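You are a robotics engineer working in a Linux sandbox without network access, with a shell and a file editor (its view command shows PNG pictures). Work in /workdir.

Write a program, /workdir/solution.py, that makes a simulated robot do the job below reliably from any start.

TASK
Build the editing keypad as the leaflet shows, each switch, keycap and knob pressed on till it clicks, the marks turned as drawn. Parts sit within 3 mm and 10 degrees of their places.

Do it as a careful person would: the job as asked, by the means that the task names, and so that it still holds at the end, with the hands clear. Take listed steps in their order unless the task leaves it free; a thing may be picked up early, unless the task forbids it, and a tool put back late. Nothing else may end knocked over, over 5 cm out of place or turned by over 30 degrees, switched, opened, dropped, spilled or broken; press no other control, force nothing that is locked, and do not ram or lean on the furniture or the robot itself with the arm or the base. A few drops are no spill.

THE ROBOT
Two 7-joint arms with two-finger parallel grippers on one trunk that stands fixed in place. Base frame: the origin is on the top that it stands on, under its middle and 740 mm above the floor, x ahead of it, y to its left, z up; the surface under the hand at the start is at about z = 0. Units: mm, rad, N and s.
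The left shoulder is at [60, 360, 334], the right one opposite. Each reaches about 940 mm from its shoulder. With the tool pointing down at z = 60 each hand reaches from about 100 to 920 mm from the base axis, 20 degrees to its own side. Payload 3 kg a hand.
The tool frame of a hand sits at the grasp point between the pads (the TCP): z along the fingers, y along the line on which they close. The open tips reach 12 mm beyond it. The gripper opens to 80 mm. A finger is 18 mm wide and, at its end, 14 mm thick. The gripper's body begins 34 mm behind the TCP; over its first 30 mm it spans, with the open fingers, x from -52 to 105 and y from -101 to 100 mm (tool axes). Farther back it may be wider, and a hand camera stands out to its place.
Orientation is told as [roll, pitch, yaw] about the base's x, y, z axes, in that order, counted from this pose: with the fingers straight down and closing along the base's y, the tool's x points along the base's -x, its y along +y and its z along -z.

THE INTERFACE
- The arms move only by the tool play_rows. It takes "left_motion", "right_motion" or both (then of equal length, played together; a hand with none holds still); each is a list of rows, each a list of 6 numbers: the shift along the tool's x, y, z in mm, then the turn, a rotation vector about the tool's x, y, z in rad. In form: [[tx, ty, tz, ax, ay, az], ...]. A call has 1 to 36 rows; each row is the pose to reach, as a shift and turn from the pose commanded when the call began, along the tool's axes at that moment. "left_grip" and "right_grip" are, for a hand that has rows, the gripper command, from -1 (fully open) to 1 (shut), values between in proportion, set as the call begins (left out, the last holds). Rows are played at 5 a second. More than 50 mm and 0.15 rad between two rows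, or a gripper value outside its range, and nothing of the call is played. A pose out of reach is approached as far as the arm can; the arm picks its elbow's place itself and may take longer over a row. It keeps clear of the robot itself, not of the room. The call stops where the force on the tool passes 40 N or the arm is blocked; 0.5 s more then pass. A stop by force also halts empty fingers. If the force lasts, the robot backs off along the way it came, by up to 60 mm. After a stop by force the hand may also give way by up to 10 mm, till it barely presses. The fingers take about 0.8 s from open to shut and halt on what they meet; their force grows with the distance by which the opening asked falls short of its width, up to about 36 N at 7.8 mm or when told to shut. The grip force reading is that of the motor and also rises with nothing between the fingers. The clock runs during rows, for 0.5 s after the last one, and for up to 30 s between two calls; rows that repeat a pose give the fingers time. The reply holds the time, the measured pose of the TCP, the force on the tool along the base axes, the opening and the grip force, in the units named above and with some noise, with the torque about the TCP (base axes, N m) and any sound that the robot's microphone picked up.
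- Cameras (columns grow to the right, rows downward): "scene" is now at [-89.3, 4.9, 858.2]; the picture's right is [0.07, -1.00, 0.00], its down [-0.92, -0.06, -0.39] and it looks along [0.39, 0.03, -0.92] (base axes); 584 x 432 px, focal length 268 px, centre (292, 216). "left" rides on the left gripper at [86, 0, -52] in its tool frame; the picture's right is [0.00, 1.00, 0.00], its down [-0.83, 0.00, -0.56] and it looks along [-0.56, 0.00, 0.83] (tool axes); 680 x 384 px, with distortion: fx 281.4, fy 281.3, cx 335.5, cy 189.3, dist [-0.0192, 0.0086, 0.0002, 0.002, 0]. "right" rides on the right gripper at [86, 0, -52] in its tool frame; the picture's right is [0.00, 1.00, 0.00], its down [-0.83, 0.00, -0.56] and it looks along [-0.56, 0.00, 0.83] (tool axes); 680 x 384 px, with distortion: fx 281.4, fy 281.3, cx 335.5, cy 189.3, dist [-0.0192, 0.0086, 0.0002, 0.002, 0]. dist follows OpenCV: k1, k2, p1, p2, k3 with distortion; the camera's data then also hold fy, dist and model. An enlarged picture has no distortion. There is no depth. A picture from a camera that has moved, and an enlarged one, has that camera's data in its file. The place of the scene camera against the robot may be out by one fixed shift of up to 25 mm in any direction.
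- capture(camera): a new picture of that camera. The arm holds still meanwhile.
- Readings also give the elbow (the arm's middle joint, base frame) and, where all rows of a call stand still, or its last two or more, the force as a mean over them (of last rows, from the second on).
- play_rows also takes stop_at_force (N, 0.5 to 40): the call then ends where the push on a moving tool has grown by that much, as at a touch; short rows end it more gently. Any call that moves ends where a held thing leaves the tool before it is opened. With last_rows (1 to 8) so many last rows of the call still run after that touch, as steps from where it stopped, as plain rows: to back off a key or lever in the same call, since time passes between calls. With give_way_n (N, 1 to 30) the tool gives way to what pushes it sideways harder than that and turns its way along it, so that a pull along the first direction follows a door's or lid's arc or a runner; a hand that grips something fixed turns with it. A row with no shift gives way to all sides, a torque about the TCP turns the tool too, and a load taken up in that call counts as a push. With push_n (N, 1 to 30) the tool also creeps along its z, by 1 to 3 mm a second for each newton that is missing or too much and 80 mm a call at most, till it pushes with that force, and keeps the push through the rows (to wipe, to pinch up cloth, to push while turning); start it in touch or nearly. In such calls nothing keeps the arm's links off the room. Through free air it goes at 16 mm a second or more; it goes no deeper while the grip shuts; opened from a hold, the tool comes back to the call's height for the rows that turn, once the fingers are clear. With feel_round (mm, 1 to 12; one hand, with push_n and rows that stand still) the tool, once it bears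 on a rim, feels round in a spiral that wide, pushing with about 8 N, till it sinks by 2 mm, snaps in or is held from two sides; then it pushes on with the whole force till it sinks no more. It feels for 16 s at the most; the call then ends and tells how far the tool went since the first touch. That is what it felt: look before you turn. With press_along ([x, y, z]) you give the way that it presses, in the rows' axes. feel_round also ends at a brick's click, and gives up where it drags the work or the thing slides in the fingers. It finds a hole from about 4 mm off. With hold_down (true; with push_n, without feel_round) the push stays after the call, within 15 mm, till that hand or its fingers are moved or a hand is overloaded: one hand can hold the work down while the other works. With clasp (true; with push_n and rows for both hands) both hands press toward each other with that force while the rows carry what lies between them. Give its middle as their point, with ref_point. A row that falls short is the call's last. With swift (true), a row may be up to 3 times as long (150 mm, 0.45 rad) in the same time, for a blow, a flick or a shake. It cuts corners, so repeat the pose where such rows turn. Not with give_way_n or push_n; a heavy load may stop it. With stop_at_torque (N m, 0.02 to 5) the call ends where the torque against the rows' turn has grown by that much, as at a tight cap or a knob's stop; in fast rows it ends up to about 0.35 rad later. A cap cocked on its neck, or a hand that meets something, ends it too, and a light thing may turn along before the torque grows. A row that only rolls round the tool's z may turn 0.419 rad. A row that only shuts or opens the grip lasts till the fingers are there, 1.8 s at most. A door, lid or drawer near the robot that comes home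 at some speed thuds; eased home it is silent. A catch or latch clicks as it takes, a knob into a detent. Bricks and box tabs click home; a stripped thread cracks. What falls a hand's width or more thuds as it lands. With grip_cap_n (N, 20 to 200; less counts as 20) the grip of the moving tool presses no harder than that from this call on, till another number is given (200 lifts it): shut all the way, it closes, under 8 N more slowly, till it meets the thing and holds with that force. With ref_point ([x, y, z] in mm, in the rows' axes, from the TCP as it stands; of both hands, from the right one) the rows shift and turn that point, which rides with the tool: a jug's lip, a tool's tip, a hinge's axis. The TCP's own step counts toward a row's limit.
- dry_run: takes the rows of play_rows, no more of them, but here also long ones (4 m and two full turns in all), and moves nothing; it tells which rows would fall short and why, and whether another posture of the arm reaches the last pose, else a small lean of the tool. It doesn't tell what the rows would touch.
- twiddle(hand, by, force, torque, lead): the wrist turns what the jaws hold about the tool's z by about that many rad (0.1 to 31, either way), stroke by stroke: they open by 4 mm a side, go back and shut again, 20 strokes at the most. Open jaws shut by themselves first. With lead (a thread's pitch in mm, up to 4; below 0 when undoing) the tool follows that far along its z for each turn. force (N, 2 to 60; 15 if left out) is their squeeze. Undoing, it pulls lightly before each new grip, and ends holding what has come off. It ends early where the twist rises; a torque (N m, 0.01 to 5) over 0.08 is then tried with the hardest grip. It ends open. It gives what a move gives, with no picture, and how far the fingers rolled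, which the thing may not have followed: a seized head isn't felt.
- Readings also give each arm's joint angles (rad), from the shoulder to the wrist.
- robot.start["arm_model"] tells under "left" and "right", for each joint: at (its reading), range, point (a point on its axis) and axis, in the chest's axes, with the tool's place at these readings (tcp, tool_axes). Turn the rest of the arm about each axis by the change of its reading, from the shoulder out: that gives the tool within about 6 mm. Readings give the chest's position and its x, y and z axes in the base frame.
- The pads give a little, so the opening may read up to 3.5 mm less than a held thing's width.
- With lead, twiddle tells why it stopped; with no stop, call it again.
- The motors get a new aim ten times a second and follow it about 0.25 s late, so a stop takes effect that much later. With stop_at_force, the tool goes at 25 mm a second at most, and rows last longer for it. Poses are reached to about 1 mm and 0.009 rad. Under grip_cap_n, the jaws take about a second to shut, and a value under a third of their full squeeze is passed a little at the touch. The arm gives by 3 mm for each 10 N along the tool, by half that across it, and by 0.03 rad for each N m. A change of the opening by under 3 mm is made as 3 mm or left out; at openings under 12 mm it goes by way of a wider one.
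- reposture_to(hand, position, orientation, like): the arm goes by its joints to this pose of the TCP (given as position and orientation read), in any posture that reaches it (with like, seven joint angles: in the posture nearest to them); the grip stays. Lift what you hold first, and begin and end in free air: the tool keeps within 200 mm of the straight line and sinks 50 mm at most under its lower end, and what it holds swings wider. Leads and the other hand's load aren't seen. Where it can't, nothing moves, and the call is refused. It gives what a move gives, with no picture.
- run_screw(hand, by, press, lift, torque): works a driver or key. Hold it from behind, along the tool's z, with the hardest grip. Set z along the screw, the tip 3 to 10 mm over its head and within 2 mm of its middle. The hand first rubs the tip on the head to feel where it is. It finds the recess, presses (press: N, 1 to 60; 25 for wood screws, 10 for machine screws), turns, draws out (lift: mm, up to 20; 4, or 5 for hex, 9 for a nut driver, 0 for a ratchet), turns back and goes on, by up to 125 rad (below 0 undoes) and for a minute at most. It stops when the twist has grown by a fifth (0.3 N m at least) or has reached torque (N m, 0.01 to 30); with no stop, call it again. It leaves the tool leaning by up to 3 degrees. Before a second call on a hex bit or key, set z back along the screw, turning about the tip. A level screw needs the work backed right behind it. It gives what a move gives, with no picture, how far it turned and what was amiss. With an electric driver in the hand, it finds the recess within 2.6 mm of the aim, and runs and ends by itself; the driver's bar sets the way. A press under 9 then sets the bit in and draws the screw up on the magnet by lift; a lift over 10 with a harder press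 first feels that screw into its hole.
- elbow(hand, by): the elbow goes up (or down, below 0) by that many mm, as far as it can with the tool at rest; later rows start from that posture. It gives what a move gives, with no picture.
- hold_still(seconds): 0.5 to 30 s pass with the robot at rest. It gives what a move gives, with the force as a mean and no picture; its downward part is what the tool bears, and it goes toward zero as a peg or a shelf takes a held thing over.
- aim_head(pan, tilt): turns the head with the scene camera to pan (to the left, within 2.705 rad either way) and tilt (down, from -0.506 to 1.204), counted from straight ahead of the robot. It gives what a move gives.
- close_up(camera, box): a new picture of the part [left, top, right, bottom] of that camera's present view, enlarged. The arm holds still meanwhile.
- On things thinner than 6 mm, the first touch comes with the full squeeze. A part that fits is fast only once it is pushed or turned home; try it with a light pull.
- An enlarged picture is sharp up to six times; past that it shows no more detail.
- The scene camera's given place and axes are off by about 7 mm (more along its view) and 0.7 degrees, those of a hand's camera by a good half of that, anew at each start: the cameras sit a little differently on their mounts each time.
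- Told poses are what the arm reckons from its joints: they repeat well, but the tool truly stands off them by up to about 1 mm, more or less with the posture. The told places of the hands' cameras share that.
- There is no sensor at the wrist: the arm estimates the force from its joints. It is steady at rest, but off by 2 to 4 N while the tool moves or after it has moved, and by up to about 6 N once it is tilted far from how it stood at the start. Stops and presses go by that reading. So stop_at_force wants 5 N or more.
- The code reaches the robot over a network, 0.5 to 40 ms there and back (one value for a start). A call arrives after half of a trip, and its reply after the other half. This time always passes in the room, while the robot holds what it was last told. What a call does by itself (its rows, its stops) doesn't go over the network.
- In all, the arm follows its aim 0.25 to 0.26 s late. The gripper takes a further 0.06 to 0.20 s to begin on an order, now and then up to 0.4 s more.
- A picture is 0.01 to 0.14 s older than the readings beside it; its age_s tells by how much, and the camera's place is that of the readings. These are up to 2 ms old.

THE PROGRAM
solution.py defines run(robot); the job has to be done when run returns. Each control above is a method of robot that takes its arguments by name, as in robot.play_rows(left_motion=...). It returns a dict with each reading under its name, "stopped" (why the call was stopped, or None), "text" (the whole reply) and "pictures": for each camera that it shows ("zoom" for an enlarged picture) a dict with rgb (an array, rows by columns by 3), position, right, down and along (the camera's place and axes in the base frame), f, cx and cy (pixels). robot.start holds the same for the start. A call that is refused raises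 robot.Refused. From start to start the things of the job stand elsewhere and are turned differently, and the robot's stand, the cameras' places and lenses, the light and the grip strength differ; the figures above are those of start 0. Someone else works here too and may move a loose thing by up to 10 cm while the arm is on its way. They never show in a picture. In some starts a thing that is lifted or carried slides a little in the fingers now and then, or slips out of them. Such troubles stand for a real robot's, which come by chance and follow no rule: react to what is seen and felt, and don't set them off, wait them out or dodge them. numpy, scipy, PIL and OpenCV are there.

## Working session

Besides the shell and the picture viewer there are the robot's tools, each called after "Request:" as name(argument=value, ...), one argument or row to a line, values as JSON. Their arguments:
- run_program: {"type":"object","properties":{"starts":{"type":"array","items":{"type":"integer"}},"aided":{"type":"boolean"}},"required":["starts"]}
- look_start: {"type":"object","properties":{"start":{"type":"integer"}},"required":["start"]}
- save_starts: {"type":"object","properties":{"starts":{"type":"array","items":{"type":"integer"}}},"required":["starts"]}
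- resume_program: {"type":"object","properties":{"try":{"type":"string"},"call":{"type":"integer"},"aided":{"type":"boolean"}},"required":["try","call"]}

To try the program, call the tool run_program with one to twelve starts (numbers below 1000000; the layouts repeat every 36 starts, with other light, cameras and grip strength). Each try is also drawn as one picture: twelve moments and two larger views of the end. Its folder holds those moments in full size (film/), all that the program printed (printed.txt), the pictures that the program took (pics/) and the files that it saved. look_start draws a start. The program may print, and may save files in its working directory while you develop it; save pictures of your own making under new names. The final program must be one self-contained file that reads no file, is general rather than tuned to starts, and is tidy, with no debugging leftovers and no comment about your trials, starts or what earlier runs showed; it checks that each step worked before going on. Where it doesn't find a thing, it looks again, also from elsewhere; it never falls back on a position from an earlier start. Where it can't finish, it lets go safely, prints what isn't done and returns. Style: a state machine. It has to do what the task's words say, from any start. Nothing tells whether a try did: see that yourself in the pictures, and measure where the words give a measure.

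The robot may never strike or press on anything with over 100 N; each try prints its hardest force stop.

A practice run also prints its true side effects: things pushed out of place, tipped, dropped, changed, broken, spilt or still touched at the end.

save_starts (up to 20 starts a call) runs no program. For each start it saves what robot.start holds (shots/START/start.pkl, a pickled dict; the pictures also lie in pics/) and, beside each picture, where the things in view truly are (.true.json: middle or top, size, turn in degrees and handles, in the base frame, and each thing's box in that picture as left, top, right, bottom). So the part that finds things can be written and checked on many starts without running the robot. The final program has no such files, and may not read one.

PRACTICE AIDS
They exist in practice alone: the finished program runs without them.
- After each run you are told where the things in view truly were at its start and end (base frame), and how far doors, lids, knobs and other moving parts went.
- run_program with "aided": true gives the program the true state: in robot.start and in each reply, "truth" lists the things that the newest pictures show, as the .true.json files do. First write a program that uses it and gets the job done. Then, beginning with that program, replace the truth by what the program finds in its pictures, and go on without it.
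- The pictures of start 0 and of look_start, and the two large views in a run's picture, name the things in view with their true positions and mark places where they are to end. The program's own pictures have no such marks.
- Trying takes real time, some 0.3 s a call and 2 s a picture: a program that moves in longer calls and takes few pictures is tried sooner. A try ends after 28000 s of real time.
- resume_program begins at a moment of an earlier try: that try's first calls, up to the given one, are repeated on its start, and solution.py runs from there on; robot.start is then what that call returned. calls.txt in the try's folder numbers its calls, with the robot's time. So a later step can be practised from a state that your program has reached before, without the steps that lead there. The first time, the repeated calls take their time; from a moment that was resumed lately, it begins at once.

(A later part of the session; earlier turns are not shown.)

View /tmp/m.png

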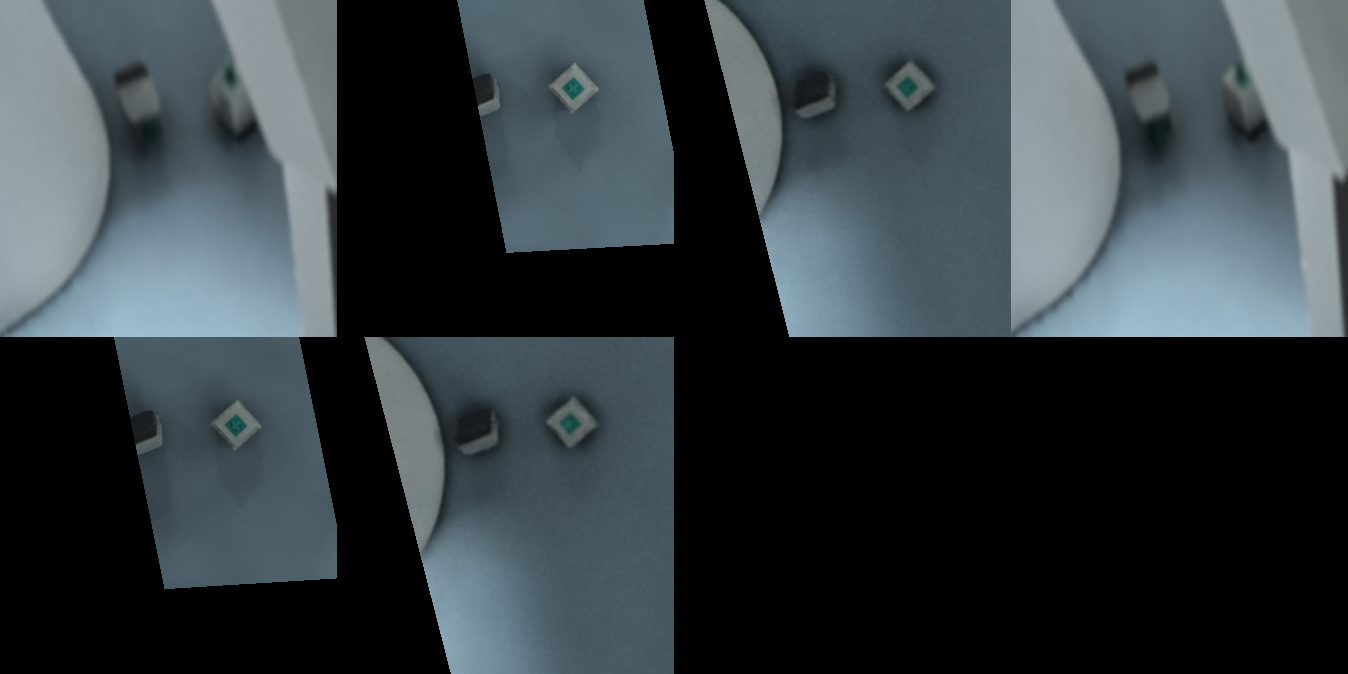

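```bash
cd /workdir; wc -l src/*; cat src/10_geometry* src/20_kit*
```

```text
  137 src/10_geometry.py
  116 src/20_kit.py
  176 src/30_vision.py
  217 src/40_finding.py
   92 src/45_fallen.py
  236 src/50_arms.py
  195 src/60_bench.py
  200 src/70_plans.py
  184 src/75_crew.py
  345 src/80_builder.py
 1898 total
import collections
import functools
import itertools

import cv2
import numpy as np
from scipy import ndimage
from scipy.optimize import least_squares
from scipy.spatial import ConvexHull
from scipy.spatial.transform import Rotation

# ---------------------------------------------------------------- geometry

QUARTER = np.pi / 2
UP = np.array([0.0, 0.0, 1.0])


def wrap(angle, period=2 * np.pi):
    return (angle + period / 2) % period - period / 2


def turn(vector):
    return cv2.Rodrigues(np.asarray(vector, float))[0]


def turn_vector(matrix):
    return Rotation.from_matrix(matrix).as_rotvec()


class Pose:
    """A rigid placement: position p (mm) and axes R (as columns)."""

    def __init__(self, p=(0, 0, 0), R=None):
        self.p = np.array(p, float)
        self.R = np.eye(3) if R is None else R

    @staticmethod
    def flat(x, y, z, yaw=0.0):
        return Pose((x, y, z), turn((0, 0, yaw)))

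    def __matmul__(self, other):
        return Pose(self.p + self.R @ other.p, self.R @ other.R)

    def __call__(self, points):
        return np.asarray(points, float) @ self.R.T + self.p

    def inverse(self):
        return Pose(-self.R.T @ self.p, self.R.T)

    def moved(self, shift):
        return Pose(self.p + shift, self.R)

    def nudged(self, step):
        """Shifted and turned along its own axes by a six-vector."""
        return self @ Pose(step[:3], turn(step[3:6]))

    def step_to(self, other):
        relative = self.inverse() @ other
        return np.r_[relative.p, turn_vector(relative.R)]

    @property
    def yaw(self):
        return float(np.arctan2(-self.R[0, 1], self.R[1, 1]))

    @property
    def tilt(self):
        return float(np.arccos(min(1.0, abs(self.R[2, 2]))))


def apart(one, other, radius=80.0):
    """How far, at the most, points within `radius` of the origin of a pose lie from those of another."""
    step = one.step_to(other)
    return np.linalg.norm(step[:3]) + radius * np.linalg.norm(step[3:])


TOOL_DOWN = np.diag([-1.0, 1.0, -1.0])


def tool_pose(position, yaw, pitch=0.0):
    return Pose(position, turn((0, 0, yaw)) @ turn((0, pitch, 0)) @ TOOL_DOWN)


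def rectangle(x0, x1, y0, y1):
    return np.array([(x0, y0), (x1, y0), (x1, y1), (x0, y1)], float)


def square(half):
    return rectangle(-half, half, -half, half)


def disc(radius, sides=24):
    angles = np.arange(sides) * 2 * np.pi / sides
    return radius * np.stack([np.cos(angles), np.sin(angles)], 1)


def rounded(half, radius):
    corner = [half - radius + radius * np.array([np.cos(a), np.sin(a)]) for a in (0, QUARTER / 2, QUARTER)]
    return np.vstack([np.array(corner) @ turn((0, 0, k * QUARTER))[:2, :2].T for k in range(4)])


def at_height(outline, z):
    return np.c_[outline, np.full(len(outline), z)]


def grid(low, high, spacing):
    counts = np.ceil(np.subtract(high, low) / spacing).astype(int) + 1
    axes = [np.linspace(*span) for span in zip(low, high, counts)]
    return np.stack(np.meshgrid(*axes), -1).reshape(-1, len(axes))


class Solid:
    """The convex body spanned by level outlines, given as (outline, height) pairs."""

    def __init__(self, *levels):
        self.points = np.vstack([at_height(outline, z) for outline, z in levels])
        self.planes = np.unique(ConvexHull(self.points).equations.round(6), axis=0)
        self.middle = self.points.mean(0)
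        self.radius = np.linalg.norm(self.points - self.middle, axis=1).max()

    def gaps(self, points):
        """How far each point lies outside the body, at the least."""
        return (points @ self.planes[:, :3].T + self.planes[:, 3]).max(1)

    def gap(self, points):
        return float(self.gaps(points).min())

    def hides(self, eye, points, grow=-0.08):
        start = self.planes[:, :3] @ eye + self.planes[:, 3] - grow
        rate = (points - eye) @ self.planes[:, :3].T
        crossing = -start / np.where(np.abs(rate) < 1e-9, 1e-9, rate)
        enter = np.where(rate < 0, crossing, -np.inf).max(1)
        leave = np.where(rate >= 0, crossing, np.inf).min(1)
        return (enter < leave) & (enter < 1) & (leave > 0)


def prism(outline, bottom, top):
    return Solid((outline, bottom), (outline, top))
# ---------------------------------------------------------------- the kit

DARKER, LIGHTER, TEALER, ANY = np.full(3, -0.58), np.full(3, 0.58), np.array([-0.95, -0.2, -0.2]), np.zeros(3)


class Shape:
    """What a camera sees of a thing: convex solids; flat marks, each a counter-clockwise outline with
    the way the colour changes on entering it (`contrast` is that for the solids); and covers, solids that
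    only hide what lies behind them. A shape that is `turned` looks the same from all round its z axis."""

    def __init__(self, solids=(), marks=(), covers=(), spacing=0.5, contrast=ANY, turned=False):
        self.solids, self.marks, self.covers = list(solids), list(marks), list(covers)
        self.spacing, self.contrast, self.turned = spacing, contrast, turned


class Kind:
    """A kind of part: its shape, the turn after which it looks the same, and the colours of body and mark."""

    def __init__(self, name, group, shape, period, colours):
        self.name, self.group, self.shape, self.period = name, group, shape, period
        self.colours = np.array(colours, float)
        self.face, self.top, self.width, self.tips = SIZES[group]
        self.points, self.middle = np.vstack([solid.points for solid in shape.solids]), self.top / 2 * UP
        self.blank = shape if group == "switch" else Shape(shape.solids, [UNDERSIDES[group]], turned=shape.turned)
        self.body = prism(square(self.width / 2) if period else disc(self.width / 2, 16), 0, self.top)


# Heights over the underside of a part's marked face and its top, its width, and where the finger tips hold it.
SIZES = {"switch": (12.0, 15.7, 15.7, 3.3), "keycap": (10.8, 10.8, 18.3, 0.8), "knob": (17.8, 17.8, 22.4, 4.0)}
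UNDERSIDES = {"keycap": (at_height(square(2.2)[::-1], 0), DARKER), "knob": (at_height(disc(3.2, 12)[::-1], 0), DARKER)}
WHITE, INK = (255, 255, 255), (45, 43, 43)


def keycap(name, colours, quarters, *marks):
    body = Solid((rounded(9.15, 1.2), 0), (rounded(9.15, 1.2), 3.35), (rounded(7.6, 1.8), 10), (rounded(6.8, 1.3), 10.5))
    contrast = LIGHTER if colours[1] is WHITE else DARKER
    shape = Shape([body], [(at_height(np.array(mark, float), 10.8), contrast) for mark in marks])
    return Kind(name + " keycap", "keycap", shape, quarters * QUARTER, colours)


ARROWS = [np.array([(x, -3.22), (x + 4.93, 0), (x, 3.22)]) for x in (-4.93, 0)]
PLUS = [np.array([(4.45, -1.14), (4.45, 1.14), (1.14, 1.14)]) @ turn((0, 0, k * QUARTER))[:2, :2].T for k in range(4)]
# The keycaps in the leaflet's order, with their marks as drawn when the shafts are on the right.
KEYCAPS = [
    keycap("white", ((226, 228, 227), INK), 4, *[-arrow for arrow in ARROWS]),
    keycap("green", ((76, 148, 91), WHITE), 4, [(-3.2, -4.3), (4.5, 0), (-3.2, 4.3)]),
    keycap("yellow", ((231, 197, 72), INK), 2, rectangle(1, 3.35, -3.85, 3.85), rectangle(-3.35, -1, -3.85, 3.85)),
    keycap("black", ((52, 54, 56), WHITE), 1, square(3.43)),
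    keycap("purple", ((116, 86, 157), WHITE), 4, *ARROWS),
    keycap("red", ((180, 62, 60), WHITE), 1, disc(3.93)),
    keycap("blue", ((60, 108, 183), WHITE), 1, np.vstack(PLUS)),
    keycap("pink", ((229, 150, 174), INK), 2, rectangle(-4.4, 4.4, -1.12, 1.12)),
    keycap("orange", ((218, 126, 61), INK), 1, disc(4.55, 4)),
]
SWITCH = Kind("switch", "switch", Shape(
    [Solid((rounded(5.4, 0.4), 0), (rounded(6.9, 0.5), 1.75), (rounded(6.9, 0.5), 5.22)),
     Solid((rounded(7.85, 0.7), 5.22), (rounded(7.85, 0.7), 6.25), (rounded(7.04, 0.7), 10.3), (rounded(5.67, 0.7), 11.9)),
     prism(rectangle(-2.03, 2.03, -0.66, 0.66), 11.9, 15.7), prism(rectangle(-0.66, 0.66, -2.03, 2.03), 11.9, 15.7)],
    [(at_height(square(3.44), 11.95), TEALER)]), QUARTER, ((190, 200, 201), (40, 135, 128)))
KNOB = Kind("knob", "knob", Shape(
    [Solid((disc(10.55), 0), (disc(11.1), 1.5), (disc(11.1), 16), (disc(10.15), 17.8))], contrast=DARKER, turned=True),
    None, ((45, 47, 52), (45, 47, 52)))
KINDS = [SWITCH, KNOB] + KEYCAPS

# The case's frame lies on the table under its middle, x toward the shafts, y toward the longer row.
CASE_HALF = np.array([94.8, 52.4])
PLATE_Z, SHAFT_Z, SOCKET_PITCH = 24.0, 38.0, 25.0
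SOCKETS = np.array([(-71.75 + SOCKET_PITCH * i, y) for y, count in ((21, 5), (-23, 4)) for i in range(count)], float)
SHAFTS = np.array([(67.25, 21), (67.25, -23)])
SOCKET_HALF = 7.13
CASE_RIM = rectangle(-CASE_HALF[0], CASE_HALF[0], -CASE_HALF[1], CASE_HALF[1])
CASE_BODY = prism(CASE_RIM, 0, PLATE_Z)
CASE_WALLS = [prism(np.vstack([square(0.2) + CASE_RIM[k - end] for end in (0, 1)]), 0, PLATE_Z) for k in range(4)]
CASE_DETAILS = [prism(outline, PLATE_Z - 0.5, PLATE_Z) for outline in (
    *(square(SOCKET_HALF) + spot for spot in SOCKETS),
    *(square(2.5) + screw for screw in rectangle(-89, 89, -46.5, 46.5)),
    rectangle(-76, -37, -47, -40.5))]  # the maker's name
SHAFT_BODIES = [Solid((disc(6.2, 8) + spot, PLATE_Z), (disc(3.2, 8) + spot, SHAFT_Z)) for spot in SHAFTS]


class Slot:
    """The place of one part on the case. `rim` and `seat` are the heights of the part's underside
    when it first meets what it goes on, and when it has clicked home."""

    def __init__(self, name, kind, spot, rim, seat):
        self.name, self.kind, self.rim, self.home = name, kind, rim, Pose((*spot, seat))
        half = kind.width / 2 - 0.3
        self.cover = Solid((square(half) + spot, PLATE_Z), (square(half - 1.5) + spot, seat + kind.face - 0.6))
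        self.filled = False


def make_slots():
    """The leaflet's steps: all switches, then all keycaps, then the knobs."""
    return ([Slot(f"switch {i + 1}", SWITCH, spot, PLATE_Z, 19.15) for i, spot in enumerate(SOCKETS)]
            + [Slot(kind.name, kind, spot, 34.9, 31.2) for kind, spot in zip(KEYCAPS, SOCKETS)]
            + [Slot(f"knob {i + 1}", KNOB, spot, SHAFT_Z, 26.2) for i, spot in enumerate(SHAFTS)])


def case_shape(slots):
    """The case with the parts that are on it so far."""
    marks = [(at_height(CASE_RIM, PLATE_Z), ANY)]
    for spot, switch, cap in zip(SOCKETS, slots, slots[len(SOCKETS):]):
        top = cap if cap.filled else switch
        if top.filled:
            marks += [(top.home(outline), contrast) for outline, contrast in top.kind.shape.marks]
        else:
            marks.append((at_height(square(SOCKET_HALF) + spot, PLATE_Z), DARKER))
    return Shape([], marks, [slot.cover for slot in slots if slot.filled], spacing=1.2)


# The leaflet's frame lies on the table at the middle of its foot, x toward its back, where the wall is.
LEAFLET_HALF, LEAFLET_DEPTH, LEAFLET_HEIGHT = 210.0, 192.0, 265.0
LEAFLET = Shape([], [(np.array([(0, LEAFLET_HALF, 0), (0, -LEAFLET_HALF, 0), (LEAFLET_DEPTH, -LEAFLET_HALF, LEAFLET_HEIGHT),
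                                (LEAFLET_DEPTH, LEAFLET_HALF, LEAFLET_HEIGHT)]), LIGHTER)], spacing=8.0)
LEAFLET_BODY = Solid((rectangle(0, LEAFLET_DEPTH + 30, -LEAFLET_HALF, LEAFLET_HALF), 0),
                     (rectangle(LEAFLET_DEPTH, LEAFLET_DEPTH + 30, -LEAFLET_HALF, LEAFLET_HALF), LEAFLET_HEIGHT))
```

```bash
cd /workdir; cat src/40_finding*
```

```text
# ---------------------------------------------------------------- finding things

TABLE_AREA = np.array([(-100.0, -560.0), (680.0, 680.0)])


class Part:
    """A loose part as last seen."""

    def __init__(self, kind, pose, score):
        self.kind, self.pose, self.score = kind, pose, score
        self.middle, self.bottom = pose(kind.middle), pose(kind.points)[:, 2].min()
        self.standing = bool(pose.R[2, 2] > 0.98 and self.bottom < 3)  # upright on the table


class MarkBank:
    """The marks of all kinds at all turns, as small pictures to compare with."""

    DENSITY, HALF, LEVEL = 1.5, 10, 11.0

    def __init__(self):
        size = 2 * self.HALF + 1
        self.window = np.hypot(*(np.mgrid[:size, :size] - self.HALF)) <= 6.2 * self.DENSITY
        self.entries = [(kind, yaw) for kind in KINDS if kind.shape.marks
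                        for yaw in np.arange(0, kind.period - 0.01, np.radians(10))]
        masks = []
        for kind, yaw in self.entries:
            mask = np.zeros((8 * size, 8 * size), np.uint8)
            for outline, _ in kind.shape.marks:
                corners = 8 * (Pose.flat(0, 0, 0, yaw)(outline)[:, :2] * self.DENSITY + self.HALF) + 3.5
                cv2.fillPoly(mask, [np.round(16 * corners).astype(np.int32)], 255, shift=4)
            mask = cv2.resize(mask, (size, size), interpolation=cv2.INTER_AREA) / np.float32(255)
            masks.append(cv2.GaussianBlur(mask, (0, 0), 0.6)[self.window])
        self.shares = np.mean(masks, 1)
        self.masks = np.array(masks) - self.shares[:, None]
        self.power = (self.masks ** 2).sum(1)
        blurred = np.array([(1, 0), (0.15, 0.85)])
        self.colours = np.log(np.array([blurred @ kind.colours for kind, _ in self.entries]) + 45)

    def scan(self, image, seen):
        """Rows of (score, column, row, entry), best first, wherever a mark and its colours match."""
        kernel = self.window.astype(np.float32) / self.window.sum()
        mean = cv2.filter2D(image, -1, kernel)
        spread = (cv2.filter2D(image ** 2, -1, kernel) - mean ** 2).sum(2)
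        whole = cv2.erode(seen.astype(np.uint8), np.ones(kernel.shape, np.uint8), borderValue=0) > 0
        spots = np.argwhere((spread > (0.2 * mean.mean(2) + 2) ** 2) & whole)
        windows = np.lib.stride_tricks.sliding_window_view(image, kernel.shape, (0, 1))
        hits = [np.zeros((0, 4))]
        for rows, columns in (spots[k:k + 3000].T for k in range(0, len(spots), 3000)):
            values = windows[rows - self.HALF, columns - self.HALF][..., self.window]
            steps = (values.reshape(-1, values.shape[2]) @ self.masks.T / self.power).reshape(len(rows), 3, -1)
            explained = (steps ** 2).sum(1) * self.power / ((spread[rows, columns, None] + 60) * self.window.sum())
            spot, entry = np.nonzero(explained > 0.45)
            step = steps[spot, :, entry]
            body = mean[rows[spot], columns[spot]] - step * self.shares[entry, None]
            odd = np.log(np.maximum(np.stack([body, body + step], 1), 0) + 45) - self.colours[entry]
            hue = odd - odd.mean(2, keepdims=True)
            mismatch = (((odd[:, 0] - odd[:, 1]).mean(1) / 0.9) ** 2 + (hue[:, 0] ** 2).sum(1) / 0.55 ** 2
                        + ((hue[:, 0] - hue[:, 1]) ** 2).sum(1) / 0.7 ** 2)
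            hits.append(np.c_[explained[spot, entry] * np.exp(-mismatch), columns[spot], rows[spot], entry])
        hits = np.vstack(hits)
        hits = hits[hits[:, 0] > 0.45]
        return hits[np.argsort(-hits[:, 0])]


MARKS = MarkBank()


def find_parts(view, centre, half):
    """The parts that stand upright on the table within `half` of `centre`."""
    image, seen = view.flatten(Pose((*centre[:2], MARKS.LEVEL)), np.add(half, 16), MARKS.DENSITY)
    middle = (np.array(image.shape[1::-1]) - 1) / 2
    parts = []

    def add(kind, pixel, height, yaws, reaches):
        seen_at = np.r_[centre[:2] + (pixel - middle) / MARKS.DENSITY, MARKS.LEVEL]
        x, y, _ = view.on_level(view.project(seen_at), height)
        fits = [fit([view], kind.shape, Pose.flat(x, y, 0, yaw), reaches=reaches) for yaw in yaws]
        parts.append(max((Part(kind, pose, likeness(kind, pose, edges)) for pose, edges in fits),
                         key=lambda part: part.score))

    hits = MARKS.scan(image, seen)
    while len(hits):
        distances = np.linalg.norm(hits[:, 1:3] - hits[0, 1:3], axis=1) / MARKS.DENSITY
        kind, yaws = MARKS.entries[int(hits[0, 3])][0], []
        for entry in hits[(distances < 2) & (hits[:, 0] > 0.88 * hits[0, 0]), 3]:
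            rival, yaw = MARKS.entries[int(entry)]
            if rival is kind and all(abs(wrap(yaw - other, kind.period)) > 0.3 for other in yaws):
                yaws.append(yaw)
        add(kind, hits[0, 1:3], kind.face, yaws[:5], (1.2, 0.6, 0.5))
        hits = hits[distances > 12]
    grey = np.log(image.mean(2) + 10)
    darkness = cv2.GaussianBlur(grey, (0, 0), 20 * MARKS.DENSITY) - cv2.GaussianBlur(grey, (0, 0), 6 * MARKS.DENSITY)
    for row, column in np.argwhere((darkness == cv2.dilate(darkness, np.ones((31, 31)))) & (darkness > 0.15) & seen):
        patch = cv2.getRectSubPix(image, (17, 17), (float(column), float(row)))
        if np.ptp(np.median(patch, (0, 1))) < 30 and np.percentile(patch, 95) < 2 * np.median(patch) + 25:
            add(KNOB, np.array([column, row]), KNOB.top / 2, [0.0], (7, 4, 2, 1))
    return distinct([part for part in parts if borne_out(part, view)])


def borne_out(part, view):
    """Whether a view shows the whole of a fitted part, and as clearly as it should from that far."""
    least = 0.78 if part.kind.shape.marks and view.scale(part.middle) > 3 else 0.62
    return part.score > least and view.inside(view.project(part.pose(part.kind.points))).all()


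def likeness(kind, pose, edges):
    """From 0 to 1, how well the pictures bear out a fitted part."""
    outline = agreement(edges, pose, False)
    return (outline + agreement(edges, pose)) / 2 if kind.shape.marks else outline


def distinct(parts):
    kept = []
    for part in sorted(parts, key=lambda part: -part.score):
        if all(np.linalg.norm(part.pose.p[:2] - other.pose.p[:2]) > 13 for other in kept):
            kept.append(part)
    return kept


def footprint(view, z=0.0):
    """Middle and half size of the piece of table that a view shows."""
    corners = view.on_level(rectangle(0, view.size[0], 0, view.size[1]), z)[:, :2]
    low, high = np.maximum(corners.min(0), TABLE_AREA[0]), np.minimum(corners.max(0), TABLE_AREA[1])
    return (low + high) / 2, np.maximum((high - low) / 2, 1)


def find_leaflet(view):
    """The pose of the leaflet: the board whose foot and lower sides best part white paper from its surroundings."""
    slope = np.array([LEAFLET_DEPTH, 0, LEAFLET_HEIGHT]) / np.hypot(LEAFLET_DEPTH, LEAFLET_HEIGHT)
    foot = [np.array([0, y, 0]) for y in np.linspace(-200, 200, 15)]
    sides = [up * slope + (0, side * LEAFLET_HALF, 0) for side in (-1, 1) for up in np.linspace(10, 130, 7)]
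    inward = 6 * np.array([slope] * len(foot) + [(0, -np.sign(point[1]), 0) for point in sides])
    white = np.log(cv2.GaussianBlur(view.image.min(2), (0, 0), 0.7) + 10)
    places = np.mgrid[280:720:6, -300:500:8, 0:1].reshape(3, -1).T
    best = (0.1, None)
    for yaw in np.radians(np.arange(-12, 13, 2.0)):
        inner, outer = (view.sample(view.project(places[:, None] + Pose.flat(0, 0, 0, yaw)(foot + sides + k * inward)),
                                    white) for k in (1, -1))
        scores = np.clip(inner - outer, -0.1, 0.3).mean(1)
        if scores.max() > best[0]:
            best = (scores.max(), Pose.flat(*places[scores.argmax()], yaw))
    if best[1] is None:
        return None
    return fit([view], LEAFLET, best[1], np.array([10, 10, 1e-3, 1e-5, 1e-5, 0.05]), (8, 5))[0]


def guess_case(view, centre, half, count=3):
    """Likely poses of the case: where the picture is busy at its rim and slots, and plain between them."""
    density, margin = 0.6, 125
    image, seen = view.flatten(Pose((*centre[:2], PLATE_Z + 2)), np.add(half, margin), density)
    logs = cv2.GaussianBlur(np.log(image + 25), (0, 0), 1.0)
    slope = np.sqrt(sum(cv2.Sobel(logs, -1, *way, scale=0.125) ** 2 for way in ((1, 0), (0, 1))).sum(2))
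    busy = np.where(seen, np.clip(slope / 0.06, 0.2, 1), 0.4).astype(np.float32)
    size = round(margin * density)
    grid = np.stack([*np.meshgrid(*[np.arange(-size, size + 1) / density] * 2), np.zeros((2 * size + 1,) * 2)], -1)
    rim = (np.abs(grid[..., :2]) - CASE_HALF).max(2)
    slot = np.minimum(np.abs(grid[..., None, :2] - SOCKETS).max(3).min(2) - 9.5,
                      np.linalg.norm(grid[..., None, :2] - SHAFTS, axis=3).min(2) - 7)
    pattern = np.zeros(rim.shape, np.float32)
    for area, weight in ((np.abs(rim) < 2.5, 1), (slot < 0, 1.5), ((rim < -5) & (slot > 2), -2.5)):
        pattern[area] = weight / area.sum()
    guesses = []
    for degrees in range(0, 360, 3):
        turned = cv2.warpAffine(pattern, cv2.getRotationMatrix2D((size, size), -degrees, 1), pattern.shape)
        scores = cv2.matchTemplate(busy, turned, cv2.TM_CCORR)
        _, score, _, at = cv2.minMaxLoc(scores)
        x, y = centre[:2] + (at - (np.array(scores.shape[::-1]) - 1) / 2) / density
        guesses.append((score, Pose.flat(x, y, 0, np.radians(degrees))))
    kept = []
    for _, pose in sorted(guesses, key=lambda guess: -guess[0]):
        if all(np.linalg.norm(pose.p - other.p) > 20 or abs(wrap(pose.yaw - other.yaw)) > 0.3 for other in kept):
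            kept.append(pose)
    return kept[:count]


def fit_case(view, shape, guesses, height=1.0, tilt=0.002):
    """The best fit of the case from these guesses, or None if the picture bears none of them out.
    `height` and `tilt` are how far off the view's idea of the table may be."""
    def better(best, guess):
        if best[0] > 0.88:
            return best
        pose, _ = fit([view], shape, guess, np.array([8, 8, height, 1e-5, 1e-5, 0.05]), (5, 2.5, 1.2))
        pose, edges = fit([view], shape, pose, np.array([2, 2, height, tilt, tilt, 0.02]), (0.8, 0.5))
        score = min(agreement(edges, pose), 1.3 * agreement(edges, pose, False) + 0.1)
        return (score, pose) if score > best[0] + 0.05 else best

    best = functools.reduce(better, guesses, (0.5, None))
    # The rows of sockets also match fairly well when they are off by one.
    shifted = [best[1] @ Pose((way * SOCKET_PITCH, 0, 0)) for way in (-1, 1) if best[1]]
    return functools.reduce(better, shifted, best)[1]


def calibrate(sightings, shape, case, leeway):
    """Refines together a camera's fix and the case's pose, from (view, pose at which it shows the case) pairs.
    `leeway` is how far the six coordinates of the one, then the other, may be off. Returns both, or None if
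    the views don't come to agree. Their cameras are corrected in place."""
    views, poses = zip(*sightings)
    state = np.zeros(12)
    for reach, tolerance in ((0.6, 30), (1.5, 0.7), (0.6, 0.3)):
        edges = [Edges(view, shape, pose) for view, pose in zip(views, poses)]
        for edge, pose in zip(edges, poses):
            edge.measure(pose, reach)

        def misses(trial):
            for view in views:
                view.camera = view.told.nudged(trial[:6])
            miss = np.concatenate([np.sqrt(edge.weights) * edge.misses(case.nudged(trial[6:])) for edge in edges])
            return np.r_[miss / (1 + (miss / tolerance) ** 2) ** 0.4, 3 * trial / leeway]

        state = least_squares(misses, state, x_scale=leeway, max_nfev=15).x
        misses(state)
        poses = [case.nudged(state[6:])] * len(views)
    agreed = np.mean([agreement([edge], poses[0]) for edge in edges])
    log("    agreed", [round(agreement([edge], poses[0]), 2) for edge in edges])  #DBG
    return (state[:6], poses[0]) if agreed > 0.55 else None
```

```bash
cd /workdir; cat src/50_arms* src/60_bench*
```

```text
# ---------------------------------------------------------------- arms

TIPS = 12.5   # how far the finger tips reach beyond the tool's origin
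CARRY = 68.0  # the height of the tool at which a held part clears everything on the case
SHOULDER_Z, WRIST_BACK, WRIST_ASIDE = 334.0, 207.0, 88.0  # the wrist's middle lies behind the tool and off its axis

# The gripper as blocks (lowest and highest corner, tool axes): body, the box on its back, camera, wrist.
HAND_BLOCKS = np.array([[(-22, -102, -110), (22, 102, -34)], [(-52, -18, -77), (-28, 18, -40)],
                        [(70, -16, -80), (94, 16, -43)], [(94, -16, -80), (107, 16, -54)],
                        [(-60, -60, -250), (60, 60, -110)]], float)
FINGER_BLOCKS = np.array([[(-9, 0, -9), (9, 14.5, TIPS)], [(-10.5, 4, -34), (10.5, 25.5, -6)]], float)
HAND_POINTS = np.vstack([grid(*block, spacing) for block, spacing in zip(HAND_BLOCKS, (15, 12, 14, 14, 60))]
                        + [at_height(disc(90), -112)])
FINGER_POINTS = np.vstack([grid(*block, spacing) for block, spacing in zip(FINGER_BLOCKS, (5, 11))])
PALM, *FINGER = [prism(rectangle(low[0], high[0], low[1], high[1]), low[2], high[2])
                 for low, high in (HAND_BLOCKS[0], *FINGER_BLOCKS)]


def hand_points(opening):
    finger = FINGER_POINTS + (0, opening / 2, 0)
    return np.vstack([HAND_POINTS, finger, finger * (1, -1, 1)])


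def gap_points(opening):
    """Points that fill the space which the fingers sweep as they shut."""
    return grid((-9, -opening / 2, -9), (9, opening / 2, TIPS), 6)


def stance(position, yaw, pitch=0.0):
    """A pose of the tool as (x, y, z, yaw, pitch)."""
    return np.r_[position, yaw, pitch]


def pose_of(at):
    return tool_pose(at[:3], at[3], at[4])


def stance_of(pose):
    return stance(pose.p, pose.yaw, np.arcsin(pose.R[2, 0]))


def at_level(at, z):
    return np.r_[at[:2], z, at[3:]]


def raised(at, by):
    return at_level(at, at[2] + by)


def hover(at):
    """The stance from which the tool comes down on this one."""
    return at_level(at, max(CARRY, min(at[2] + 30, 90), at[2]))


def zoom_box(view, points, margin):
    """The part of a camera's view that holds these points with `margin` mm round them."""
    pixels = view.project(points)
    pad = margin * view.scale(np.mean(points, 0))
    low, high = pixels.min(0) - pad, pixels.max(0) + pad
    half = view.size / 2 * np.clip(((high - low) / view.size).max(), 1 / 6, 1)
    middle = np.clip((low + high) / 2, half, view.size - half)
    return [int(round(value)) for value in np.r_[middle - half, middle + half]]


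class Arm:
    """One arm with its gripper and camera."""

    def __init__(self, robot, side):
        self.robot, self.side, self.sign = robot, side, 1 if side == "left" else -1
        self.shoulder = np.array(robot.start["arm_model"][side]["point"][0][:2])
        self.clicked, self.shut = False, False
        self.read(robot.start)
        self.aim = self.pose
        self.lens = View(robot.start["pictures"][side])
        self.mount = self.pose.inverse() @ self.lens.told
        self.fix, self.calibrated = np.zeros(6), False
        self.ready = stance((330, 0, 200), 0)
        self.park = stance((330, 560 * self.sign, 240), 0.6 * self.sign)

    def read(self, reply):
        axes = Rotation.from_euler("xyz", reply[self.side + "_orientation"]).as_matrix() @ TOOL_DOWN
        self.pose = Pose(reply[self.side + "_position"], axes)
        self.width, self.joints = reply[self.side + "_width"], reply[self.side + "_joint angles"]
        self.force = np.array(reply[self.side + "_contact_force"])  #DBG
        self.stopped = reply["stopped"]
        self.clicked = self.clicked or "snap" in str(reply.get("heard"))
        self.time = reply["time"]  #DBG
        if self.stopped or reply.get("heard"): log("   .", self.side, self.time, self.stopped, reply.get("heard"), self.pose.p, self.force, self.width)  #DBG

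    @property
    def at(self):
        return stance_of(self.aim)

    @property
    def holding(self):
        return self.shut and self.width > 4

    @property
    def slouches(self):
        """Whether the elbow has drifted so far aside that joints may meet their limits."""
        return max(abs(self.joints[2]), abs(self.joints[4])) > 0.6

    def bearing(self, at):
        return np.arctan2(*(at[:2] - self.shoulder)[::-1])

    def twist(self, at):
        """How far a stance turns the wrist from the middle of its range."""
        return wrap(at[3] - self.bearing(at) + self.sign * QUARTER / 2)

    def wrist(self, at):
        """Where a stance puts the middle of the wrist, counted from the shoulder."""
        tool = pose_of(at).moved(-np.r_[self.shoulder, SHOULDER_Z])
        inward = tool.inverse().p[:2]
        return tool((*WRIST_ASIDE * inward / np.linalg.norm(inward), -WRIST_BACK))

    def strain(self, at):
        """By how much a stance brings the wrist nearer to the shoulder than the elbow folds."""
        return 214 - np.linalg.norm(self.wrist(at))

    def porch(self, bearing, yaw, z):
        """A stance at this bearing from the shoulder in which the arm is free to swing round."""
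        return stance((*self.shoulder + 330 * np.array([np.cos(bearing), np.sin(bearing)]), z), yaw)

    def wound(self, at):
        """The same stance with its yaw counted within the range of the wrist."""
        return np.r_[at[:3], self.bearing(at) - self.sign * QUARTER / 2 + self.twist(at), at[4]]

    def trace(self, path, step, swing, start=None):
        """Stances along the path from where the arm is, no more than `step` mm and `swing` rad apart."""
        here, trace = self.wound(self.at if start is None else start), []
        for there in map(self.wound, path):
            if np.linalg.norm(there[:2] - here[:2]) < 30 and abs(wrap(there[3] - here[3])) < 0.3:
                there[3] = here[3] + wrap(there[3] - here[3])
            count = max(1, int(np.ceil(max(np.linalg.norm((there - here)[:3]) / step,
                                           np.linalg.norm((there - here)[3:]) / swing))))
            trace += list(np.linspace(here, there, count + 1)[1:])
            here = there
        return trace

    def rows(self, trace):
        return {self.side + "_motion": [self.aim.step_to(pose_of(at)).tolist() for at in trace]}

    def trouble(self, path):
        """What keeps the arm from following the path, or None."""
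        try:
            return self.robot.dry_run(**self.rows(self.trace(path, 150, 0.7))).get(self.side + " hand would fall short")
        except self.robot.Refused as refusal:
            return str(refusal)

    def move(self, *path, rest=0, opening=None, step=45.0, **options):
        """Follows the path and stays at its end for `rest` rows; tells whether the tool got there."""
        trace = self.trace(path, step, 0.135)
        trace += trace[-1:] * rest
        if opening is not None:
            options[self.side + "_grip"], self.shut = 1 - opening / 40, opening == 0
        for first in range(0, len(trace), 36):
            piece = trace[first:first + 36]
            reply = self.robot.play_rows(**self.rows(piece), **options)
            self.read(reply)
            self.aim = pose_of(piece[-1])
            miss = 0 if "stop_at_force" in options else apart(self.aim, self.pose)
            if not self.stopped and miss > 5: log("   ASTRAY", self.aim.step_to(self.pose), np.array(self.joints), {k: v for k, v in reply.items() if not k.startswith(("left_", "right_", "chest", "head", "text", "pictures", "time"))})  #DBG
            if self.stopped or miss > 3.5 or "commanded pose" in reply["text"]:
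                self.aim = self.pose
            if self.stopped or miss > 8:
                return False
        return True

    def creep(self, goal, heights, tolerance, point=np.zeros(3)):
        """Comes down on a stance by way of these heights over it, trimming its aim at each so that
        `point` (tool axes) gets to where it should. The last step is repeated if it ends too far off."""
        trim = np.zeros(5)
        for height in (*heights, *heights[-1:] * 3):
            wanted = raised(goal, height)
            if not self.move(wanted + trim, step=4, stop_at_force=8):
                return False
            miss = self.pose(point) - pose_of(wanted)(point)
            trim[:4] -= 0.5 * np.r_[miss, wrap(self.pose.yaw - wanted[3])]
            if height == heights[-1] and np.all(np.abs(miss) < tolerance):
                break
        log("    creep", self.pose(point) - pose_of(wanted)(point), np.degrees(pose_of(wanted).step_to(self.pose)[3:]))  #DBG
        return True

    def touch_down(self, z, force=6):
        """Sinks slowly toward this height until the tool meets something with this force."""
        self.move(at_level(self.at, z), step=1.3, stop_at_force=force)

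    def circle(self, z, radius):
        """Sinks toward this height and draws a small circle, so that a part that bears on a rim finds its way in."""
        centre = at_level(self.at, z)
        ring = [centre + np.r_[offset, 0, 0, 0] for offset in disc(radius, 8) if radius]
        self.move(centre, *ring, *ring[:1], centre, step=1.0, stop_at_force=28)

    def grip(self, opening):
        """Takes any load off the tool, then opens or shuts the fingers."""
        if self.pose.p[2] - self.at[2] > 1:
            self.move(at_level(self.at, self.pose.p[2]))
        self.move(raised(self.at, 0.4 if opening else 0), rest=2, opening=opening)

    def rise(self, z=CARRY):
        """Goes straight up to this height, unless the tool is there already."""
        return self.at[2] > z - 1 or self.move(at_level(self.at, z), step=20, rest=1)

    def reposture(self, at):
        """Goes to a stance in free air with the elbow up; tells whether that was possible."""
        at = self.wound(at)
        reach, rise = np.linalg.norm(at[:2] - self.shoulder) - WRIST_ASIDE, at[2] + WRIST_BACK - SHOULDER_Z
        span = min(np.hypot(reach, rise), 715)
        lift = np.arctan2(reach, rise) - np.arccos(np.clip((span ** 2 - 47600) / (653 * span), -1, 1)) - 0.255
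        bend = np.pi + 0.467 - np.arccos(np.clip((260900 - span ** 2) / 256600, -1, 1))
        like = [-self.sign * self.bearing(at), lift, 0, min(bend, 3), 0, np.pi - lift - bend,
                self.sign * (at[3] - self.bearing(at))]
        try:
            self.read(self.robot.reposture_to(hand=self.side, position=at[:3].tolist(), like=list(map(float, like)),
                                              orientation=[0.0, float(at[4]), float(wrap(at[3]))]))
        except self.robot.Refused:
            log("   reposture refused")  #DBG
            return False
        self.aim = self.pose
        return not self.stopped

    def look(self, points=None, margin=0.0):
        """A picture from the hand's camera, enlarged round `points` if they are given."""
        if points is None:
            picture = self.robot.capture(camera=self.side)["pictures"][self.side]
        else:
            self.lens.camera = (self.pose @ self.mount).nudged(self.fix)
            box = zoom_box(self.lens, np.array(points), margin)
            picture = self.robot.close_up(camera=self.side, box=box)["pictures"]["zoom"]
        view = View(picture, self.fix)
        view.tool = view.told @ self.mount.inverse()
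        fingers = [view.tool @ Pose.flat(0, 0, 0, yaw) @ Pose((0, self.width / 2, 0)) for yaw in (0, np.pi)]
        view.screens = [(PALM, view.tool)] + [(solid, finger) for solid in FINGER for finger in fingers]
        return view


# ---------------------------------------------------------------- the bench

ARM_FOOT = prism(np.vstack([disc(75), rectangle(-155, 9, -96, 96)]), -1, SHOULDER_Z)
MAST = prism(disc(52), -1, 800)


class Bench:
    """What is known of the things on the table, and how much room they leave."""

    def __init__(self, shoulders):
        self.slots, self.parts, self.case, self.leaflet = make_slots(), [], None, None
        self.feet = [(ARM_FOOT, np.r_[shoulder, 0]) for shoulder in shoulders] + [(MAST, np.zeros(3))]
        # The robot keeps the body of a hand, though not its fingers, this far from its bases and its mast.
        self.posts = [(shoulder, 100.0) for shoulder in shoulders] + [(np.zeros(2), 50.0)]
        self.leaflet_margin = 45.0

    @property
    def wall(self):
        return self.leaflet.p[0] + LEAFLET_DEPTH if self.leaflet else TABLE_AREA[1, 0]

    def keypad(self):
        """The case and all that is on it, as (solid, pose) pairs."""
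        return ([(body, self.case) for body in (CASE_BODY, *SHAFT_BODIES)]
                + [(slot.kind.body, self.case @ slot.home) for slot in self.slots if slot.filled])

    def screens(self):
        return self.keypad() + [(LEAFLET_BODY, self.leaflet)] * bool(self.leaflet)

    def solids(self):
        """All known things, as (solid, pose) pairs; the case itself comes first."""
        return self.screens() + [(part.kind.body, part.pose) for part in self.parts]

    def vacant(self, points):
        """Those of the points that could be the middle of a part."""
        gaps = [solid.gaps(pose.inverse()(points)) for solid, pose in self.solids()]
        return points[np.min(gaps + [points[:, 2]], 0) > 1.5]

    def supports(self, part):
        """Whether there is something under a part that it can rest on."""
        over_case = CASE_BODY.gap(self.case.inverse()([part.middle * (1, 1, 0) + UP])) < 8
        return -2.5 < part.bottom < (46 if over_case else 3)

    def middle_of(self, slot):
        return (self.case @ slot.home)(slot.kind.middle)

    def sits_in(self, part, slot):
        off = np.abs(part.pose.p - self.case(slot.home.p))
        return part.kind is slot.kind and part.pose.R[2, 2] > 0.98 and np.all(off < (6, 6, 2))

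    def shows(self, view, slot):
        """Whether a view shows the part of a slot in its place, with its mark turned the right way."""
        marks, home = slot.kind.shape.marks, self.case @ slot.home
        pose, edges = fit([view], Shape([], marks) if marks else slot.kind.shape, home,
                          np.array([2, 2, 0.05, 1e-5, 1e-5, 0.1]), (4, 2, 1, 0.5))
        log("    after", home.step_to(pose)[:3], float(np.degrees(home.step_to(pose)[5])), agreement(edges, pose, bool(marks)))  #DBG
        return agreement(edges, pose, bool(marks)) > 0.6 and apart(home, pose, 20) < 5

    def oddness(self, view, centre, half, slack):
        eye = self.case.inverse()(view.camera.p)
        walls = [wall for wall in CASE_WALLS if (eye - wall.middle)[:2] @ wall.middle[:2] > 0]
        known = self.solids()[1:] + [(detail, self.case) for detail in walls + CASE_DETAILS]
        return Oddness(view, centre, half, known, slack)

    def suspects(self, view, centre, half, slack=2.0):
        """(strength, point) wherever the view shows what may be an unknown part, on the table or on the case."""
        points = at_height(grid(centre[:2] - half, centre[:2] + half, 4), 8)
        points = points[self.on_table(points)]
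        points[CASE_BODY.gaps(self.case.inverse()(points)) < 0, 2] += PLATE_Z + 2
        points = points[~view.hidden(points, [(CASE_BODY, self.case)])]
        strengths, found = self.oddness(view, np.r_[centre[:2], 8], np.add(half, 25), slack).at(points), []
        while len(points) and strengths.max() > 0.03:
            found.append((strengths.max(), points[strengths.argmax()]))
            strengths[np.linalg.norm(points - found[-1][1], axis=1) < 25] = 0
        return found + self.covered(view)

    def covered(self, view):
        """(strength, point) at each socket where the view fails to show the hole, or the mark of what sits in it."""
        shape = case_shape(self.slots)
        case = view.inside(view.project(self.case.p)) and fit_case(view, shape, [self.case], 2.0, 0.005)
        if not case:
            return []
        edges = Edges(view, shape, case)
        edges.measure(case, 0.8)
        marks = [edges.marked & edges.in_view & np.all(np.abs(edges.points[:, :2] - spot) < 10, 1) for spot in SOCKETS]
        return [(0.7 - edges.support(case, mark), case(edges.points[mark].mean(0) + 6 * UP))
                for mark in marks if mark.sum() > 11]

    def add(self, found):
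        """Takes in new sightings. They replace what was known at their places, and of the same keycap."""
        def outdates(new, old):
            return np.linalg.norm(old.middle - new.middle) < 14 or new.kind is old.kind and new.kind in KEYCAPS

        self.parts = found + [old for old in self.parts if not any(outdates(new, old) for new in found)]

    def forget(self, part):
        self.parts = [other for other in self.parts if other is not part]

    def note(self, view, centre, half):
        """Takes in the standing parts that a view shows within `half` of `centre`, and returns them."""
        found = [part for part in find_parts(view, centre, half) if self.on_table(part.pose.p)
                 and not view.hidden(part.pose([(0, 0, part.kind.face)]), self.screens() + view.screens, 3.0)[0]]
        self.add(found)
        return found

    def recognise(self, view, part):
        """A standing part as a view shows it now, or None if it is gone."""
        found = [new for new in self.note(view, part.middle, (45, 45))
                 if new.kind is part.kind and np.linalg.norm(new.middle - part.middle) < 14]
        if not found:
            pose, edges = fit([view], part.kind.shape, part.pose, reaches=(2.5, 1.2, 0.6, 0.5))
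            found = [new for new in [Part(part.kind, pose, likeness(part.kind, pose, edges))] if borne_out(new, view)]
            self.add(found)
        return found[0] if found else None

    def on_table(self, points):
        """Which of the points lie over the table, and not over the robot."""
        points = points[..., :2]
        return np.all([np.all((points > TABLE_AREA[0]) & (points < (self.wall - 20, TABLE_AREA[1, 1])), -1)]
                      + [np.linalg.norm(points - post, axis=-1) > 0.9 * radius for post, radius in self.posts], 0)

    def fixed_room(self, points):
        """By how much the points clear the table, the robot, the leaflet and the wall."""
        gaps = [points[:, 2].min()] + [foot.gap(points - place) for foot, place in self.feet]
        if self.leaflet:
            gaps.append(LEAFLET_BODY.gap(self.leaflet.inverse()(points)) - self.leaflet_margin)
            gaps.append(self.wall - points[:, 0].max() - self.leaflet_margin)
        return min(gaps)

    def hand_room(self, at, opening):
        """By how much the hand in a stance clears the fixed things."""
        points = pose_of(at)(hand_points(opening))
        body = points[:len(HAND_POINTS), :2]
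        gap = min(np.linalg.norm(body - post, axis=1).min() - radius for post, radius in self.posts)
        return min(gap, self.fixed_room(points)) if gap > 0 else gap

    def room(self, at, opening, spare=None):
        """By how much the hand in a stance clears everything. With a part to `spare`, that doesn't count,
        and there has to be nothing else between the fingers."""
        points = pose_of(at)(np.vstack([hand_points(opening)] + [gap_points(opening)] * bool(spare)))
        gaps, low = [self.hand_room(at, opening)], points[points[:, 2] < 66]
        for body, pose in self.keypad() + [(part.kind.body, part.pose) for part in self.parts if part is not spare]:
            near = low[np.linalg.norm(low - pose(body.middle), axis=1) < body.radius + 3] if gaps[0] > -1 else ()
            if len(near):
                gaps.append(body.gap(pose.inverse()(near)) - 0.7)
        return min(gaps)

    def free_spots(self, spare, cases=()):
        """A few places for a part with plenty of room round them, in easy reach of both arms, best first.
        `cases` are further poses of the case to keep away from."""
        spots = grid((180, -260), (420, 300), 10)
        gaps = [(np.linalg.norm(spots - post, axis=1) - 2 * radius - 120) / 4 for post, radius in self.posts]
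        gaps += [np.linalg.norm(spots - part.middle[:2], axis=1) - 48 for part in self.parts if part is not spare]
        gaps += [CASE_BODY.gaps(case.inverse()(at_height(spots, 1))) - 60 for case in (self.case, *cases)]
        if self.leaflet:
            gaps.append(LEAFLET_BODY.gaps(self.leaflet.inverse()(at_height(spots, 1))) - 85)
        merit = np.minimum(np.min(gaps, 0), 8) - 0.02 * np.linalg.norm(spots - spare.middle[:2], axis=1)
        chosen = []
        for spot in spots[np.argsort(-merit)]:
            if all(np.linalg.norm(spot - other) > 60 for other in chosen):
                chosen.append(spot)
            if len(chosen) == 4:
                return chosen

    def neighbours(self, parts):
        return [other for other in self.parts
                if other not in parts and any(np.linalg.norm(other.middle - part.middle) < 45 for part in parts)]

    def case_places(self):
        """Other poses on the table that the case could be slid to, the least different first."""
        steps = grid((-90, -90, -0.45), (90, 90, 0.45), (15, 15, 0.15))
        for x, y, yaw in sorted(steps, key=lambda step: np.linalg.norm(step * (1, 1, 100)))[1:]:
            case = Pose.flat(*self.case.p + (x, y, 0), self.case.yaw + yaw)
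            if self.fixed_room(case(at_height(grid(-CASE_HALF, CASE_HALF, 20), PLATE_Z))) > 10:
                yield case

    def in_the_way(self, case):
        """The loose parts that the case would meet on its way to this pose."""
        step = self.case.step_to(case)
        poses = [self.case.nudged(share * step) for share in (0.25, 0.5, 0.75, 1)]
        return [part for part in self.parts if any(CASE_BODY.gap(pose.inverse()([part.middle])) < 20 for pose in poses)]

    def empty_slots(self):
        return [slot for slot in self.slots if not slot.filled]

    def next_slots(self):
        """The empty slots of the first step of the leaflet that isn't done."""
        empty = self.empty_slots()
        return [slot for slot in empty if slot.kind.group == empty[0].kind.group]

    def missing(self):
        """The kinds of the parts that are needed and not known, one entry for each such part."""
        needed = collections.Counter(slot.kind for slot in self.empty_slots())
        return list((needed - collections.Counter(part.kind for part in self.parts)).elements())
```

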